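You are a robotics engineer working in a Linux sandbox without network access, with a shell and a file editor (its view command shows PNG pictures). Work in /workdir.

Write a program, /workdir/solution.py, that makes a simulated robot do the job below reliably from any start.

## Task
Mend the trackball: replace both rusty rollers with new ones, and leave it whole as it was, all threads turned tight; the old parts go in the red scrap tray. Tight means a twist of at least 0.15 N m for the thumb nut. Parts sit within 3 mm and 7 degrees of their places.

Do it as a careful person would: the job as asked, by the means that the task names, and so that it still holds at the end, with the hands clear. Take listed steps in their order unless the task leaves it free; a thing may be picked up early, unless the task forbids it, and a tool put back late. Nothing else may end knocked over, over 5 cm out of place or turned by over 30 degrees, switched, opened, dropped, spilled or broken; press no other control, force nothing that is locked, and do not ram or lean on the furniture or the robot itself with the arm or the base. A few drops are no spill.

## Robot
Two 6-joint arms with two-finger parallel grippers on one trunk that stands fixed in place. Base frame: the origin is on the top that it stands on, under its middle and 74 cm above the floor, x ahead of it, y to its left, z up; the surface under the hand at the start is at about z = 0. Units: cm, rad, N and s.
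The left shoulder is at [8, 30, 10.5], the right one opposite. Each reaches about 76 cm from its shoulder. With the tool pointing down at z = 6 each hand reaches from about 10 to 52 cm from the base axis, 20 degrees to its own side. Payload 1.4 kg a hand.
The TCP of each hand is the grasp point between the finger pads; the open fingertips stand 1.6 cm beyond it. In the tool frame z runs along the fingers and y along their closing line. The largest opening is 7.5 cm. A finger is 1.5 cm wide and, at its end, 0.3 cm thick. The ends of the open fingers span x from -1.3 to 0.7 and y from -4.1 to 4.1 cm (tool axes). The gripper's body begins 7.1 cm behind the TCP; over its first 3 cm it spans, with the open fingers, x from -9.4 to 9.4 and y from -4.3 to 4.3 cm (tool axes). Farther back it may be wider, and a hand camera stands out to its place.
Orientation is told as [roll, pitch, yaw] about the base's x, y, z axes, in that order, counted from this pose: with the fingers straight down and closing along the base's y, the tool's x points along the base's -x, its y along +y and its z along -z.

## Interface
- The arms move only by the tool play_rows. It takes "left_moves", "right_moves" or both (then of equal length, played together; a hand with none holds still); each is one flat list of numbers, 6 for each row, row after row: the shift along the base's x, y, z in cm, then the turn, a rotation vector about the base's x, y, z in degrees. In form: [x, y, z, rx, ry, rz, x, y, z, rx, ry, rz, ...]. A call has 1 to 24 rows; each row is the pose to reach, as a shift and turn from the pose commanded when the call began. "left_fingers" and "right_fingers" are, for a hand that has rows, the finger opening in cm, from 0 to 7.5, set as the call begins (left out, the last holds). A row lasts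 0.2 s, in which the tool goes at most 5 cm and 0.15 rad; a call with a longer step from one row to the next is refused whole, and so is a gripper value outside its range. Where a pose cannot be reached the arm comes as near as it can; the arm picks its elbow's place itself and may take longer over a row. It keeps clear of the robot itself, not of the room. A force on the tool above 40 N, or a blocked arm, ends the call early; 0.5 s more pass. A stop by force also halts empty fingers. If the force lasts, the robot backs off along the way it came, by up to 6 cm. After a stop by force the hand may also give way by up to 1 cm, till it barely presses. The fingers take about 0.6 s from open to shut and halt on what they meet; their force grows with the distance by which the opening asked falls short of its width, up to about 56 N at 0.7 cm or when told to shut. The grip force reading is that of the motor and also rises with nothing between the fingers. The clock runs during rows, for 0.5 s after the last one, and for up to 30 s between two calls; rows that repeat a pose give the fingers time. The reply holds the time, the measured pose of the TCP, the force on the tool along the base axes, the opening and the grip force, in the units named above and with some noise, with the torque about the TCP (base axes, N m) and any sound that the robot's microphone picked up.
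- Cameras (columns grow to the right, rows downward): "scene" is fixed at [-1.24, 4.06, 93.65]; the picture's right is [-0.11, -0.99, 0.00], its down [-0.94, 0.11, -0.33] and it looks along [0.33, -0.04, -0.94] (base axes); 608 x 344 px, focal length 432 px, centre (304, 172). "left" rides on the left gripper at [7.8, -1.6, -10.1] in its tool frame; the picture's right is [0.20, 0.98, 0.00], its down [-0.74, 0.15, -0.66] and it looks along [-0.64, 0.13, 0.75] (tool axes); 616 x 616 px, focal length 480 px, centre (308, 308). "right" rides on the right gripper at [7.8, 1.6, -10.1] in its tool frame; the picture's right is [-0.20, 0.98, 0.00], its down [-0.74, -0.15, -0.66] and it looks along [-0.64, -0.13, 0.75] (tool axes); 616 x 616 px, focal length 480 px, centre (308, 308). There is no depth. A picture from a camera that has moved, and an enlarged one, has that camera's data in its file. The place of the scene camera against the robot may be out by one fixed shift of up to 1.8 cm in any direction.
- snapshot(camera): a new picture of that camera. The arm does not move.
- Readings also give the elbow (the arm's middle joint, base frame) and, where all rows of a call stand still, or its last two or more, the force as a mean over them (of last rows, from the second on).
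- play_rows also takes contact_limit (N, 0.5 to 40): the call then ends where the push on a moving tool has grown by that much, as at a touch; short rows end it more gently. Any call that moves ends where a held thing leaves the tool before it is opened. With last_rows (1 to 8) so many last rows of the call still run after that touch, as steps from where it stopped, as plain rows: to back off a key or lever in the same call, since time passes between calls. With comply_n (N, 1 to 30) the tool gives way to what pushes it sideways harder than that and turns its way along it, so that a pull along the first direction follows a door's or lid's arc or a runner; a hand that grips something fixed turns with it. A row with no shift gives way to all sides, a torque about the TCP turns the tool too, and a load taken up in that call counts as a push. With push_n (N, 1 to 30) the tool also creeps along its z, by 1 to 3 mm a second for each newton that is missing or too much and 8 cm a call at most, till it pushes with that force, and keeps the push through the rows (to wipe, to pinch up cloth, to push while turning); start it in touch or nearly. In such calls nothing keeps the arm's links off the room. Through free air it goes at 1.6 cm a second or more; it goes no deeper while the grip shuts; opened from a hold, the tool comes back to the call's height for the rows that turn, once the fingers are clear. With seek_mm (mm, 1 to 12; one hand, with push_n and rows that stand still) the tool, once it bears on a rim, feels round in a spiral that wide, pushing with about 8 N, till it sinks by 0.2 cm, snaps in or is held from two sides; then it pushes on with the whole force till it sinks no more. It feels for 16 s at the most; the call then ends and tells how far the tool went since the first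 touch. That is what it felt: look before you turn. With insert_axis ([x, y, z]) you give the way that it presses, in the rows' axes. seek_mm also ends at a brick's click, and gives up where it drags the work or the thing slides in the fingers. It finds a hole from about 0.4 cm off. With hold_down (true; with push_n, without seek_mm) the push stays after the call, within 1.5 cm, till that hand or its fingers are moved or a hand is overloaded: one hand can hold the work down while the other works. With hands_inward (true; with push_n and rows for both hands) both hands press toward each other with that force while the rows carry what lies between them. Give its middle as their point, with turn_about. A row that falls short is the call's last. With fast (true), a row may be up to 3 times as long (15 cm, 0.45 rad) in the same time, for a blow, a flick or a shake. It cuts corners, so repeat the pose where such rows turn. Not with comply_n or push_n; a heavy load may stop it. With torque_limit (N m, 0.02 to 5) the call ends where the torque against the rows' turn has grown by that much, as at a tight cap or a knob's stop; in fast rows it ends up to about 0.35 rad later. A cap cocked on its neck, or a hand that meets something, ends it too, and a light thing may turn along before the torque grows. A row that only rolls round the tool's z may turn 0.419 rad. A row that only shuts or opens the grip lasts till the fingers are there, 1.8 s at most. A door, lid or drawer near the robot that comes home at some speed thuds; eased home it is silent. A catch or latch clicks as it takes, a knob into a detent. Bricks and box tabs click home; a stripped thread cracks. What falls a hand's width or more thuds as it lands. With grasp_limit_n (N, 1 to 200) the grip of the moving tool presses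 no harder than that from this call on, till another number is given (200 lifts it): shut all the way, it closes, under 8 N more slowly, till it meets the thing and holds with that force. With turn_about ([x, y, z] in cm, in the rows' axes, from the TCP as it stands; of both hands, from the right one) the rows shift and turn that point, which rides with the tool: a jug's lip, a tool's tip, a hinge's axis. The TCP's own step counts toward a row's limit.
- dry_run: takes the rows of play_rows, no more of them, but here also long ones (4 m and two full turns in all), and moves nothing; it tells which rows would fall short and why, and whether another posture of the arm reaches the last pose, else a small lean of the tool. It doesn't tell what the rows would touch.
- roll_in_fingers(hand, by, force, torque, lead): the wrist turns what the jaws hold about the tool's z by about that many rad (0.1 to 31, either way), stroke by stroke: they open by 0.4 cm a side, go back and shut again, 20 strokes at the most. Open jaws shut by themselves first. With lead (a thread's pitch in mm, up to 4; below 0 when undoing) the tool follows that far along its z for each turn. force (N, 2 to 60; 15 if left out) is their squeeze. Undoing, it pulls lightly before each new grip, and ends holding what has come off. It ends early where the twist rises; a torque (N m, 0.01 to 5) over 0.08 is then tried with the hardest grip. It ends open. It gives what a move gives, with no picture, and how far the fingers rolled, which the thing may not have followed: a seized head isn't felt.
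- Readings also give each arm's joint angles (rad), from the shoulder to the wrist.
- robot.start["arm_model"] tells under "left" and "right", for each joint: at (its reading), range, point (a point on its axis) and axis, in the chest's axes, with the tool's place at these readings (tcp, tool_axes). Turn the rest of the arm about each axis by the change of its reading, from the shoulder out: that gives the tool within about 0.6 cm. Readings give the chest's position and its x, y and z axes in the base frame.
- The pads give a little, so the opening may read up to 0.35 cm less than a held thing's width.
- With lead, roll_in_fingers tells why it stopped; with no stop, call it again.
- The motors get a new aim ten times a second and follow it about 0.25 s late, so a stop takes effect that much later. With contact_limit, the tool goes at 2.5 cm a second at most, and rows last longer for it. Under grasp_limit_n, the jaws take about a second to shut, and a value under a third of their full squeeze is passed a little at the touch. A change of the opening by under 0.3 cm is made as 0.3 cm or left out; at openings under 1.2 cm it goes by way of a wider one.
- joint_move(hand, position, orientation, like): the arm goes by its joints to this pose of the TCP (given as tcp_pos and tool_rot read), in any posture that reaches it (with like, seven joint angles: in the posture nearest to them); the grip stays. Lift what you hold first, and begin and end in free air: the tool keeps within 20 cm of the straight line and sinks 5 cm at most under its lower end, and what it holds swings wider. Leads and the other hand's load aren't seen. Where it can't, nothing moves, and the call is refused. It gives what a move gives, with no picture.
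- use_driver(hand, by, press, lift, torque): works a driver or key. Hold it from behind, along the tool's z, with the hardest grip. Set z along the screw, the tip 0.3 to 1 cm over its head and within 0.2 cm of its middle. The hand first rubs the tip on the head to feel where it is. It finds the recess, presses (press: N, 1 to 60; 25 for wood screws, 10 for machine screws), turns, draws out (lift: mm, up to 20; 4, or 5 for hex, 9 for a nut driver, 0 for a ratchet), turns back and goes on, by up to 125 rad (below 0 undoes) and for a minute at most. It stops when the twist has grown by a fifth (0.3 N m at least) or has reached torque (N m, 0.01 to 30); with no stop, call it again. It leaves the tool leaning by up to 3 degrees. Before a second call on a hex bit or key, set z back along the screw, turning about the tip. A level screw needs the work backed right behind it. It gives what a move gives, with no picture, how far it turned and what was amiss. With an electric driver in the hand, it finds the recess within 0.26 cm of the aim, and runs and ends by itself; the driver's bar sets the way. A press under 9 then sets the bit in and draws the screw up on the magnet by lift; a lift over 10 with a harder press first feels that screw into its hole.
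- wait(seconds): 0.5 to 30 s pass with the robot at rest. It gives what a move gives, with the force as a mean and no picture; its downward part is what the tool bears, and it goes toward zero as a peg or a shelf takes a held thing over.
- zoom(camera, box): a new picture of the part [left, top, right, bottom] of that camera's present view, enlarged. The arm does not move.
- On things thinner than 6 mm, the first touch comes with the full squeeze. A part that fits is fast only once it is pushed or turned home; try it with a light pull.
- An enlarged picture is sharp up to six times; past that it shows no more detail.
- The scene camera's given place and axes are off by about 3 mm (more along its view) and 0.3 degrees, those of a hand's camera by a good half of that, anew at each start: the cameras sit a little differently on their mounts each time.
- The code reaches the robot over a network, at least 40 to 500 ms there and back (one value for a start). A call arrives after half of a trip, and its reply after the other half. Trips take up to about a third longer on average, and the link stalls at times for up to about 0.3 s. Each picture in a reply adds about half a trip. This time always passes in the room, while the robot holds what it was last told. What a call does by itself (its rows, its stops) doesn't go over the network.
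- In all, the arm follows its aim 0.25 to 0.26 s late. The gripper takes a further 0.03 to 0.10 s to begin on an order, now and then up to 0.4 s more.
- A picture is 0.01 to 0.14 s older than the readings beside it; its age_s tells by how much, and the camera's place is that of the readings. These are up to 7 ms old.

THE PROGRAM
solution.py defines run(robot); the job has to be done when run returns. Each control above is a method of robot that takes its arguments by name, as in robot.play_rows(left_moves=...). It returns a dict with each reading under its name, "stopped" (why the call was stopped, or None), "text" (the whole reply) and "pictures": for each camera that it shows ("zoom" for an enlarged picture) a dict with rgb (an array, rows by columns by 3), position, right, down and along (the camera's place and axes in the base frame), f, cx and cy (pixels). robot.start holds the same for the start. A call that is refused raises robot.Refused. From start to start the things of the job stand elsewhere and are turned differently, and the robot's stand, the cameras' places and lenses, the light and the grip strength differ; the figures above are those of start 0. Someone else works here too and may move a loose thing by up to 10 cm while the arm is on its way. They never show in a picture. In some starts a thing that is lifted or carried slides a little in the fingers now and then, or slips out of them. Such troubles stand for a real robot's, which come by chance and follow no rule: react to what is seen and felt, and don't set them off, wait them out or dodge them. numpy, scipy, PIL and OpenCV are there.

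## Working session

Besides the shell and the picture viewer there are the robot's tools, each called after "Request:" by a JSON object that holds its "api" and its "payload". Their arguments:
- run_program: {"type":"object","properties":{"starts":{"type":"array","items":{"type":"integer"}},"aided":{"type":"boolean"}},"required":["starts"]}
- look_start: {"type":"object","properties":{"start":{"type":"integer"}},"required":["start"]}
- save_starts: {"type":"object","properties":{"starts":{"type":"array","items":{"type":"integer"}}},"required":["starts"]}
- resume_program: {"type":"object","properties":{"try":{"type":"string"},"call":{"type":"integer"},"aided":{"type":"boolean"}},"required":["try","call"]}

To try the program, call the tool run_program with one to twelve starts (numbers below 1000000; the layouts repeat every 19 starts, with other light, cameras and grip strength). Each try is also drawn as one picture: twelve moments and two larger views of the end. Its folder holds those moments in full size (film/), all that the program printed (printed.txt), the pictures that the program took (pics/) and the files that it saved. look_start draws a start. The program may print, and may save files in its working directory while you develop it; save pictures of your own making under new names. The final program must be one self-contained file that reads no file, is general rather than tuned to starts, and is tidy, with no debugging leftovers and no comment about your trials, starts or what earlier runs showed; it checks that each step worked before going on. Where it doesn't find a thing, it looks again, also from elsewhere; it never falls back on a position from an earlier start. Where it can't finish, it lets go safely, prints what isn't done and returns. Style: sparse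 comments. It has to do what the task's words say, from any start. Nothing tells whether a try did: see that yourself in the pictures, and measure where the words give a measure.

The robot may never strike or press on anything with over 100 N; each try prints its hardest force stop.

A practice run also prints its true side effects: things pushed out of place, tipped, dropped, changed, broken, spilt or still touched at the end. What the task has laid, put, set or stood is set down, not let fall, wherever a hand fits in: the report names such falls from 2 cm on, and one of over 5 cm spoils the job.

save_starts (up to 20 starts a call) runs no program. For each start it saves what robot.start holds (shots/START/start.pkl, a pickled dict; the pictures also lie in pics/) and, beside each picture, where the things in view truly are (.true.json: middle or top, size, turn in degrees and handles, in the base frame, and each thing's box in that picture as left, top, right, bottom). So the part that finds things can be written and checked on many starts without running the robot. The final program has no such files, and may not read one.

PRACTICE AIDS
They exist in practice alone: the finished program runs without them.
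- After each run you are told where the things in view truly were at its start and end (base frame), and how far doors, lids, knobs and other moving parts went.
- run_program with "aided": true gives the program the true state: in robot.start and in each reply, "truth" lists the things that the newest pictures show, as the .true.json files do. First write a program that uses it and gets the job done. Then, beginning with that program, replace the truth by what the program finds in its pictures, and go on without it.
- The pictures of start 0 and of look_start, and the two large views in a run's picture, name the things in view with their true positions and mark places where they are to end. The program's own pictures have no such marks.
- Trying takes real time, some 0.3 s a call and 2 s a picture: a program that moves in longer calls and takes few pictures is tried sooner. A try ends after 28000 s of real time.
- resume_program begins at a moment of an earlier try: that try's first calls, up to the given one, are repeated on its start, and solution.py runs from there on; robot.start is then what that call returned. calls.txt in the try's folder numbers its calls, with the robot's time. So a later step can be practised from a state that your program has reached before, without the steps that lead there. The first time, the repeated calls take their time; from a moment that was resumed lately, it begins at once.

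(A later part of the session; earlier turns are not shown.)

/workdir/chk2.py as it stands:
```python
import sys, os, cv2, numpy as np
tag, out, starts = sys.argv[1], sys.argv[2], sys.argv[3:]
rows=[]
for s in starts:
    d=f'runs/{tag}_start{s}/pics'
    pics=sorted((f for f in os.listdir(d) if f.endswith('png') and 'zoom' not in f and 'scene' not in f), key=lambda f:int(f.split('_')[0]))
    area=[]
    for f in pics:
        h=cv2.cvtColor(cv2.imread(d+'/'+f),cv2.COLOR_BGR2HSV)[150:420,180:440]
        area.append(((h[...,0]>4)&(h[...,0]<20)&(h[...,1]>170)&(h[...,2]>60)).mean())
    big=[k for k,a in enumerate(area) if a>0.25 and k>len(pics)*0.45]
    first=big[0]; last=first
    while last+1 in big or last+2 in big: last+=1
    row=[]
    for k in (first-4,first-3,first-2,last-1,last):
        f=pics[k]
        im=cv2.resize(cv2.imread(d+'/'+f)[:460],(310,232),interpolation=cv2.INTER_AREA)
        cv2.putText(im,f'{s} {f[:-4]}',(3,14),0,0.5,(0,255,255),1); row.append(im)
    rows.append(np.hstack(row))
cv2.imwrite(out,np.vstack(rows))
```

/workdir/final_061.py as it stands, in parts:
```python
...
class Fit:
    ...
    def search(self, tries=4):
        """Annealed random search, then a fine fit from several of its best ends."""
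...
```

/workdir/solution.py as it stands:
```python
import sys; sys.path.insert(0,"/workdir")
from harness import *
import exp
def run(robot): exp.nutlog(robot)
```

Request:
{"api": "run_program", "payload": {"starts": [880021,730013,413,416], "aided": true}}

```text
start 880021: the program ran to its end; ended at 1025 s after 722 calls; force stops 0; side effects: none; picture: runs/063_start880021/film.png
truly, at the start (base frame, cm): new roller middle [24.7, 2.1, 2.4], turned 42.0 degrees; new roller middle [40.7, -1.6, 2.4], turned 180.0 degrees; ball middle [36.3, 7.6, 4.9], turned -90.0 degrees; trackball cover middle [36.3, 7.6, 5.7], turned -90.0 degrees; thumb nut middle [31.3, 12.6, 6.9], turned -90.0 degrees; thumb nut middle [41.3, 2.6, 6.9], turned -90.0 degrees; red scrap tray top [44.8, -15.4, 1.8], turned 90.0 degrees; scrap tray middle [44.8, -15.4, 2.7], turned -90.0 degrees; trackball base middle [36.3, 7.6, 4.2], turned -90.0 degrees; trackball project board middle [36.3, 7.6, 1.6], turned -90.0 degrees; monitor plug middle [35.1, 55.3, 0.6], turned -90.0 degrees; trackball leaflet middle [61.3, 7.6, 13.3], turned -90.0 degrees; monitor plug middle [35.1, 59.5, 0.6], turned -90.0 degrees; patch lead middle [25.5, 57.5, 0.3]; phono plug middle [34.8, 62.3, 0.6], turned -90.0 degrees; phono plug middle [34.8, 66.5, 0.6], turned -90.0 degrees
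truly, at the end (base frame, cm): new roller middle [35.6, 11.0, 3.6], turned 180.0 degrees; new roller middle [39.6, 6.9, 3.6], turned -90.0 degrees; ball middle [36.3, 7.7, 4.9], turned -90.0 degrees; trackball cover middle [36.2, 7.7, 5.7], turned -90.0 degrees; thumb nut middle [31.3, 12.7, 6.9], turned 60.0 degrees; thumb nut middle [41.2, 2.6, 6.9], turned 18.0 degrees; rusty roller middle [44.8, -18.1, 2.9], turned 176.0 degrees; rusty roller middle [44.9, -13.1, 2.9], turned -180.0 degrees; red scrap tray top [44.8, -15.4, 1.8], turned 90.0 degrees; patch lead middle [25.5, 64.4, 0.3]; scrap tray middle [44.8, -15.4, 2.7], turned -90.0 degrees; phono plug middle [34.8, 66.5, 0.6], turned -90.0 degrees; trackball base middle [36.3, 7.6, 4.2], turned -90.0 degrees; trackball project board middle [36.3, 7.6, 1.6], turned -90.0 degrees
end step 19 calls 722 sim 1025 wall 1527 cpu 132

start 730013: the program ran to its end; ended at 1056 s after 745 calls; force stops 0; side effects: none; picture: runs/063_start730013/film.png
truly, at the start (base frame, cm): new roller middle [22.1, -14.0, 2.4], turned -101.0 degrees; new roller middle [31.3, -8.2, 2.4], turned 51.0 degrees; ball middle [36.3, 7.6, 4.9], turned -90.0 degrees; trackball cover middle [36.3, 7.6, 5.7], turned -90.0 degrees; thumb nut middle [31.3, 12.6, 6.9], turned -90.0 degrees; thumb nut middle [41.3, 2.6, 6.9], turned -90.0 degrees; red scrap tray top [44.8, -15.4, 1.8], turned 90.0 degrees; scrap tray middle [44.8, -15.4, 2.7], turned -90.0 degrees; trackball base middle [36.3, 7.6, 4.2], turned -90.0 degrees; trackball project board middle [36.3, 7.6, 1.6], turned -90.0 degrees; trackball leaflet middle [62.1, 5.2, 13.3], turned -89.0 degrees
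truly, at the end (base frame, cm): new roller middle [39.7, 6.9, 3.6], turned -90.0 degrees; new roller middle [35.7, 11.0, 3.6], turned -180.0 degrees; ball middle [36.4, 7.7, 4.9], turned -102.0 degrees; trackball cover middle [36.4, 7.6, 5.7], turned -90.0 degrees; thumb nut middle [31.3, 12.6, 6.9], turned 67.0 degrees; thumb nut middle [41.4, 2.7, 6.9], turned -69.0 degrees; rusty roller middle [44.7, -18.6, 2.9], turned -180.0 degrees; rusty roller middle [45.0, -13.0, 2.9], turned -178.0 degrees; red scrap tray top [44.8, -15.4, 1.8], turned 90.0 degrees; scrap tray middle [44.8, -15.4, 2.7], turned -90.0 degrees; trackball base middle [36.3, 7.7, 4.2], turned -90.0 degrees; trackball project board middle [36.3, 7.6, 1.6], turned -90.0 degrees
end step 19 calls 745 sim 1056 wall 1550 cpu 132

start 413: the program ran to its end; ended at 1052 s after 770 calls; force stops 0; side effects: none; picture: runs/063_start413/film.png
truly, at the start (base frame, cm): new roller middle [22.1, -14.0, 2.4], turned -101.0 degrees; new roller middle [31.3, -8.2, 2.4], turned 51.0 degrees; ball middle [36.3, 7.6, 4.9], turned -90.0 degrees; trackball cover middle [36.3, 7.6, 5.7], turned -90.0 degrees; thumb nut middle [31.3, 12.6, 6.9], turned -90.0 degrees; thumb nut middle [41.3, 2.6, 6.9], turned -90.0 degrees; red scrap tray top [44.8, -15.4, 1.8], turned 90.0 degrees; scrap tray middle [44.8, -15.4, 2.7], turned -90.0 degrees; trackball base middle [36.3, 7.6, 4.2], turned -90.0 degrees; trackball project board middle [36.3, 7.6, 1.6], turned -90.0 degrees; monitor plug middle [35.1, 55.3, 0.6], turned -90.0 degrees; monitor plug middle [35.1, 59.5, 0.6], turned -90.0 degrees; trackball leaflet middle [62.1, 5.2, 13.3], turned -89.0 degrees; patch lead middle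 [25.5, 57.5, 0.3]; phono plug middle [34.8, 62.3, 0.6], turned -90.0 degrees; phono plug middle [34.8, 66.5, 0.6], turned -90.0 degrees
truly, at the end (base frame, cm): new roller middle [39.7, 6.9, 3.6], turned -90.0 degrees; ball middle [36.4, 7.7, 4.9], turned -28.0 degrees; trackball cover middle [36.4, 7.7, 5.7], turned -90.0 degrees; thumb nut middle [31.3, 12.7, 6.9], turned 48.0 degrees; thumb nut middle [41.3, 2.6, 6.9], turned -26.0 degrees; rusty roller middle [44.8, -17.8, 2.8], turned 177.0 degrees; rusty roller middle [44.9, -12.2, 2.9], turned 177.0 degrees; red scrap tray top [44.8, -15.4, 1.8], turned 90.0 degrees; patch lead middle [25.5, 64.4, 0.3]; scrap tray middle [44.8, -15.4, 2.7], turned -90.0 degrees; trackball base middle [36.3, 7.7, 4.2], turned -90.0 degrees; trackball project board middle [36.3, 7.6, 1.6], turned -90.0 degrees
end step 19 calls 770 sim 1052 wall 1508 cpu 135

start 416: the program ran to its end; ended at 1096 s after 743 calls; force stops 0; side effects: none; picture: runs/063_start416/film.png
truly, at the start (base frame, cm): new roller middle [24.7, 2.1, 2.4], turned 42.0 degrees; new roller middle [40.7, -1.6, 2.4], turned 180.0 degrees; ball middle [36.3, 7.6, 4.9], turned -90.0 degrees; trackball cover middle [36.3, 7.6, 5.7], turned -90.0 degrees; thumb nut middle [31.3, 12.6, 6.9], turned -90.0 degrees; thumb nut middle [41.3, 2.6, 6.9], turned -90.0 degrees; red scrap tray top [44.8, -15.4, 1.8], turned 90.0 degrees; scrap tray middle [44.8, -15.4, 2.7], turned -90.0 degrees; trackball base middle [36.3, 7.6, 4.2], turned -90.0 degrees; trackball project board middle [36.3, 7.6, 1.6], turned -90.0 degrees; monitor plug middle [35.1, 55.3, 0.6], turned -90.0 degrees; trackball leaflet middle [61.3, 7.6,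 13.3], turned -90.0 degrees; patch lead middle [25.5, 64.4, 0.3]
truly, at the end (base frame, cm): new roller middle [35.7, 11.0, 3.6], turned -180.0 degrees; new roller middle [39.7, 7.0, 3.6], turned -90.0 degrees; ball middle [36.4, 7.7, 4.9], turned -90.0 degrees; trackball cover middle [36.3, 7.7, 5.7], turned -90.0 degrees; thumb nut middle [31.3, 12.6, 6.9], turned 68.0 degrees; thumb nut middle [41.3, 2.6, 6.9], turned 39.0 degrees; rusty roller middle [44.9, -17.9, 2.9], turned 177.0 degrees; rusty roller middle [44.8, -12.8, 2.9], turned -180.0 degrees; red scrap tray top [44.8, -15.4, 1.8], turned 90.0 degrees; patch lead middle [25.5, 57.5, 0.3]; patch lead middle [25.5, 64.4, 0.3]; scrap tray middle [44.8, -15.4, 2.7], turned -90.0 degrees; phono plug middle [34.8, 66.5, 0.6], turned -90.0 degrees; trackball base middle [36.3, 7.6, 4.2], turned -90.0 degrees; trackball project board middle [36.3, 7.6, 1.6], turned -90.0 degrees
end step 19 calls 743 sim 1096 wall 1606 cpu 127
```

```bash
cd /workdir && cp final_061.py solution.py && python - <<'E'
import re,ast
for s in (880021,730013,413,416):
    step=None; seq={}
    for l in open(f'runs/063_start{s}/trace.txt'):
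        m=re.search(r'STEP (\d+)',l)
        if m: step=int(m[1])
        if step not in (6,7,16,17): continue
        o=seq.setdefault(step,[])
        if ' TRUE ' in l:
            stud=(41.3,2.6) if step in (6,17) else (31.3,12.6)
            for c,y,z in ast.literal_eval(l.split('TRUE ')[1]):
                if abs(c[0]-stud[0])+abs(c[1]-stud[1])<0.8:
                    t='%d@%.1f'%(y,c[2])
                    if not o or o[-1]!=t: o.append(t)
        m=re.search(r'twist_home (\w+) \[(.*?)\]',l)
        if m: o.append('T['+m[2].replace('0.','.').replace(',','')+']')
    print('==',s)
    for k,v in seq.items():
        if k!=7: print(k,' '.join(v))
E
```

```text
== 880021
6 -90@6.9 128@7.0 -16@7.0 -160@7.1 49@7.1 -92@7.2 126@7.3 -17@7.3 -161@7.4 49@7.4 -86@7.6 -86@8.4 -86@10.6
16 -89@10.2 -89@8.1 -89@7.8 59@7.4 -160@7.3 -19@7.3 123@7.2 -93@7.1 59@7.1 -163@7.0 -23@7.0 T[.12 .1 .1] 122@6.9 T[.23 .31 .33 .31 .3 .11 .02 .28 .42 .43] 68@6.9 T[.42 .53 .64] 60@6.9
17 -102@10.2 -102@8.3 -102@7.8 64@7.4 -154@7.3 -12@7.3 132@7.2 -79@7.2 59@7.1 -161@7.0 -20@7.0 T[.12 .09 .09 .07 .12 .02] -52@7.0 T[.09 .11 .1] 104@6.9 T[.29 .36 .41 .52] 24@6.9 T[.5 .61] 18@6.9
== 730013
6 -90@6.9 46@6.9 -176@7.0 -39@7.0 98@7.0 -126@7.1 10@7.1 146@7.2 -79@7.2 56@7.2 -169@7.3 -35@7.3 101@7.3 -125@7.4 11@7.4 10@7.4 146@7.5 146@8.0 146@8.4 146@10.9
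16 -83@10.1 -83@8.2 -83@7.8 60@7.4 -156@7.3 -14@7.3 129@7.2 -88@7.1 61@7.1 -159@7.0 -16@7.0 T[.07 .01 .11] 130@6.9 T[.28 .31 .32 .43 .49] 73@6.9 T[.56 .39 .27 .48 .66] 67@6.9
17 151@9.6 151@8.1 145@7.4 -6@7.4 -5@7.4 -153@7.4 58@7.3 -89@7.3 124@7.2 -25@7.2 -174@7.2 39@7.1 -109@7.1 102@7.0 -45@7.0 167@7.0 T[.1 .09 .1] 23@6.9 T[.22 .28 .36 .39 .4 .52] -59@6.9 T[.42 .63 .68] -69@6.9
== 413
6 -90@6.9 59@6.9 -153@7.0 -5@7.0 147@7.1 -67@7.1 82@7.1 -129@7.2 16@7.2 164@7.3 -47@7.3 103@7.3 -110@7.4 -111@7.4 38@7.4 -173@7.6 -173@7.9 -173@8.6 -173@10.5
16 -103@10.3 -102@8.3 -102@7.8 41@7.4 -174@7.3 -29@7.3 112@7.2 -106@7.1 36@7.1 180@7.0 -37@7.0 T[.09 .05 .08] 110@6.9 T[.23 .27 .39 .33 .4 .52] 52@6.9 T[.47 .59] 47@6.9
17 -171@10.0 -172@8.2 -171@7.7 43@7.4 44@7.4 -103@7.4 108@7.3 -41@7.3 172@7.2 24@7.2 -126@7.2 91@7.1 -57@7.1 155@7.0 5@7.0 -141@7.0 T[.06 .05 .07] 75@6.9 T[.23 .27 .32 .4 .45] -20@6.9 T[.45 .51] -26@6.9
== 416
6 -90@6.9 125@7.0 -18@7.0 -161@7.1 54@7.1 -88@7.2 130@7.3 -12@7.3 -156@7.4 -155@7.4 61@7.4 -85@7.5 -85@8.1 -85@8.6 -85@11.1
16 -76@10.0 -76@8.1 -76@7.7 59@7.4 -163@7.3 -21@7.3 122@7.2 -94@7.1 51@7.1 -165@7.0 -25@7.0 T[.1 .1 .08] 119@6.9 T[.25 .28 .35 .45 .48] 73@6.9 T[.52 .47] 68@6.9
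17 -114@10.1 -114@8.3 -114@7.4 63@7.4 -148@7.3 1@7.3 151@7.2 -61@7.2 88@7.1 -119@7.0 28@7.0 T[.08 .09 .12 .12 .04 .09] -3@7.0 T[.09 .11 .12] 153@6.9 T[.31 .43 .42 .5] 44@6.9 T[.45 .61] 39@6.9
```

```bash
cd /workdir && cmp solution.py runs/062_start418/solution.py && cmp solution.py runs/061_start400/solution.py && echo same; grep -n "#" solution.py | grep -v "# ----" | cut -c1-170; grep -nE "open\(|pickle|truth|imwrite|sys\.|print\(" solution.py; grep -n "^import\|^from" solution.py; python chk2.py 062 v/a.png 411 412 413 415 417 418 880021 && python - <<'E'
import cv2, numpy as np, os
im=cv2.imread('/workdir/v/a.png'); rows=[im[k*232:(k+1)*232] for k in range(7)]
t=[np.hstack([r[:,620:930],r[:,1240:]]) for r in rows]+[np.zeros((232,620,3),np.uint8)]
cv2.imwrite('/workdir/v/a.png',np.vstack([np.hstack(t[k:k+2]) for k in range(0,8,2)]))
def m(s,lo,hi,n):
    d=f'/workdir/runs/062_start{s}/pics'
    pics=sorted((f for f in os.listdir(d) if f.endswith('png') and 'zoom' not in f and 'scene' not in f), key=lambda f:int(f.split('_')[0]))
    pics=[f for f in pics if lo<=int(f.split('_')[0])<=hi]
    print(s,len(pics))
    ims=[]
    for f in pics:
        im=cv2.resize(cv2.imread(d+'/'+f)[:460],(140,104),interpolation=cv2.INTER_AREA); cv2.putText(im,f[:5],(3,12),0,0.4,(0,255,255),1); ims.append(im)
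    while len(ims)%n: ims.append(ims[0]*0)
    return np.vstack([np.hstack(ims[k:k+n]) for k in range(0,len(ims),n)])
cv2.imwrite('/workdir/v/b.png',np.vstack([m(412,330,640,11),m(416,330,520,11)]))
E
```

```text
same
265:TIGHT = (0.42, 0.3)  # N m as read, at once or over a long turn: 0.15, the joints' friction and a margin
393:TIGHTENING_HOLDS = nut_holds(2.0)  # higher, so that the fingertips can't rub on the cover
490:            for tinted in (r > 0.76, r < -0.36):  # the tray and the table lend black things their colour
628:                # neighbouring points err together, so each counts for little
752:        # errors: lasting joint offsets, passing ones, the stand's place, the camera's mount, the case's play
897:                # a stop takes both hands' commands back to where they are
1071:            sits = shift < (0.7 if seat is BALL_REST else 0.25) and angle < 0.08  # the ring has play against the case
1288:            ray = unit(apply(fit.pose, part.key) - eye)  # a roller's disc looks much like a nut
1358:            # only its hub tells which way up a nut is
1679:        ray = unit(apply(nut.pose, NUT_MIDDLE) - view.pose[:3, 3])  # the camera is least sure of its distance
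1871:            except Exception as mishap:  # whatever went wrong, the hand has to be made safe
1872:                print(f"Mishap: {mishap}")
1921:    print("Not done: " + "; ".join(undone) if undone else "The trackball is mended.")
1:import cv2
2:import numpy as np
3:from scipy.spatial.transform import Rotation
412 71
416 45
```

View /workdir/v/a.png

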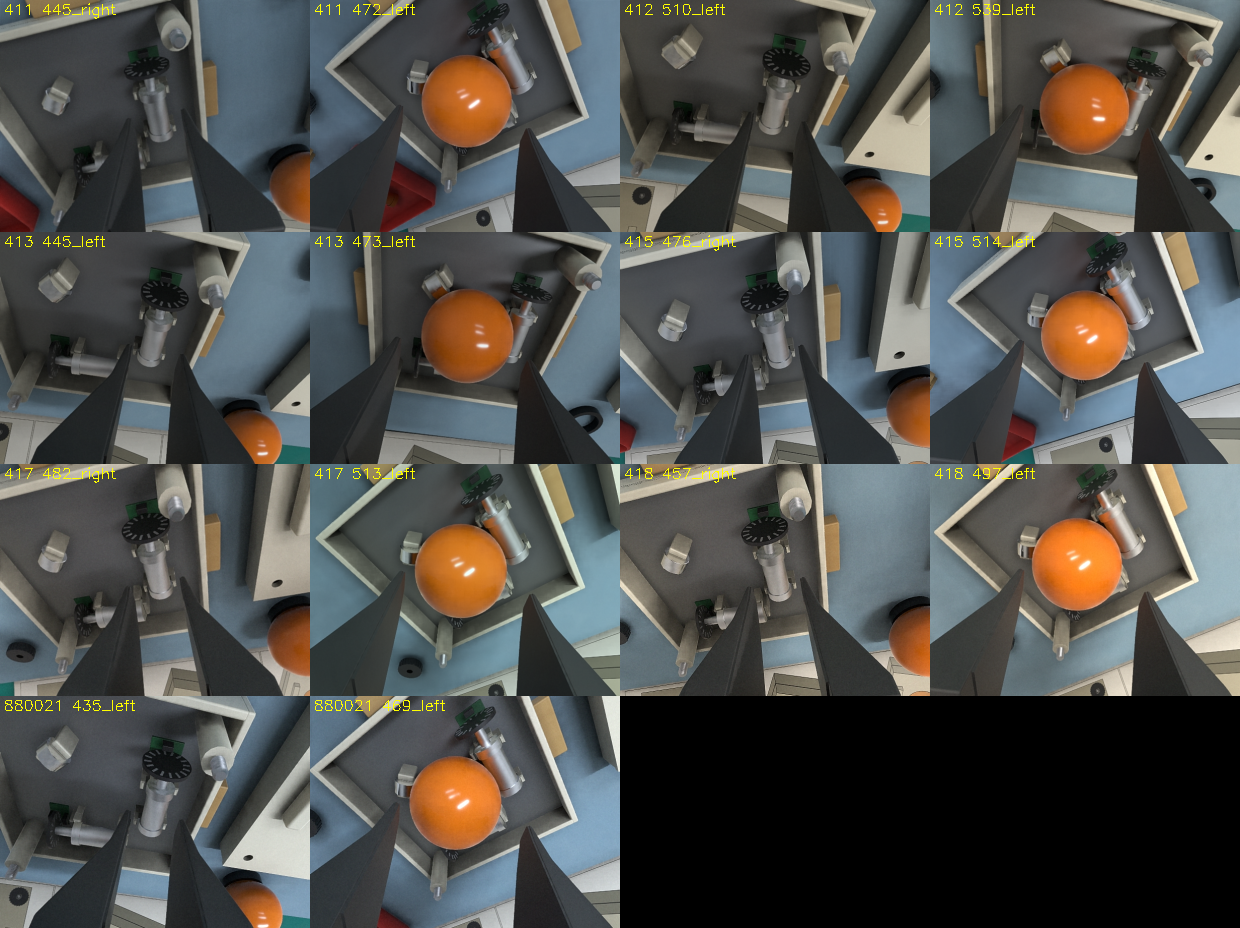

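View /workdir/v/b.png

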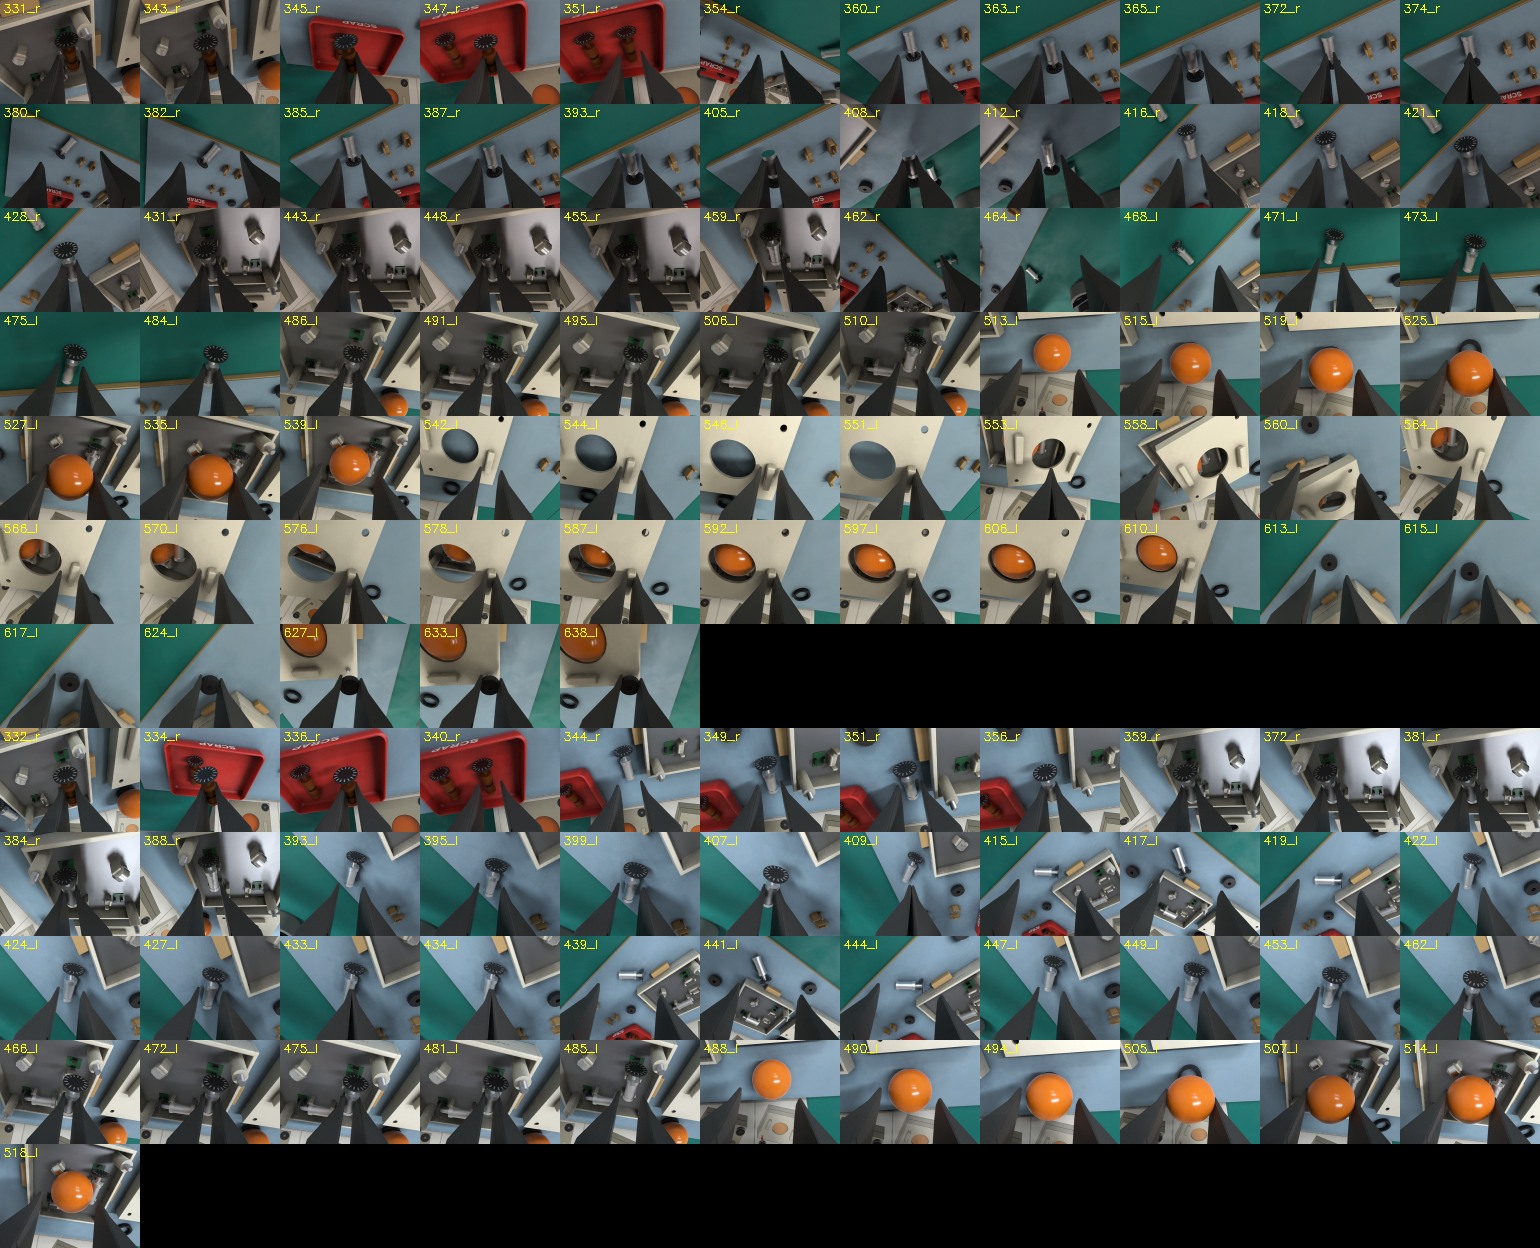

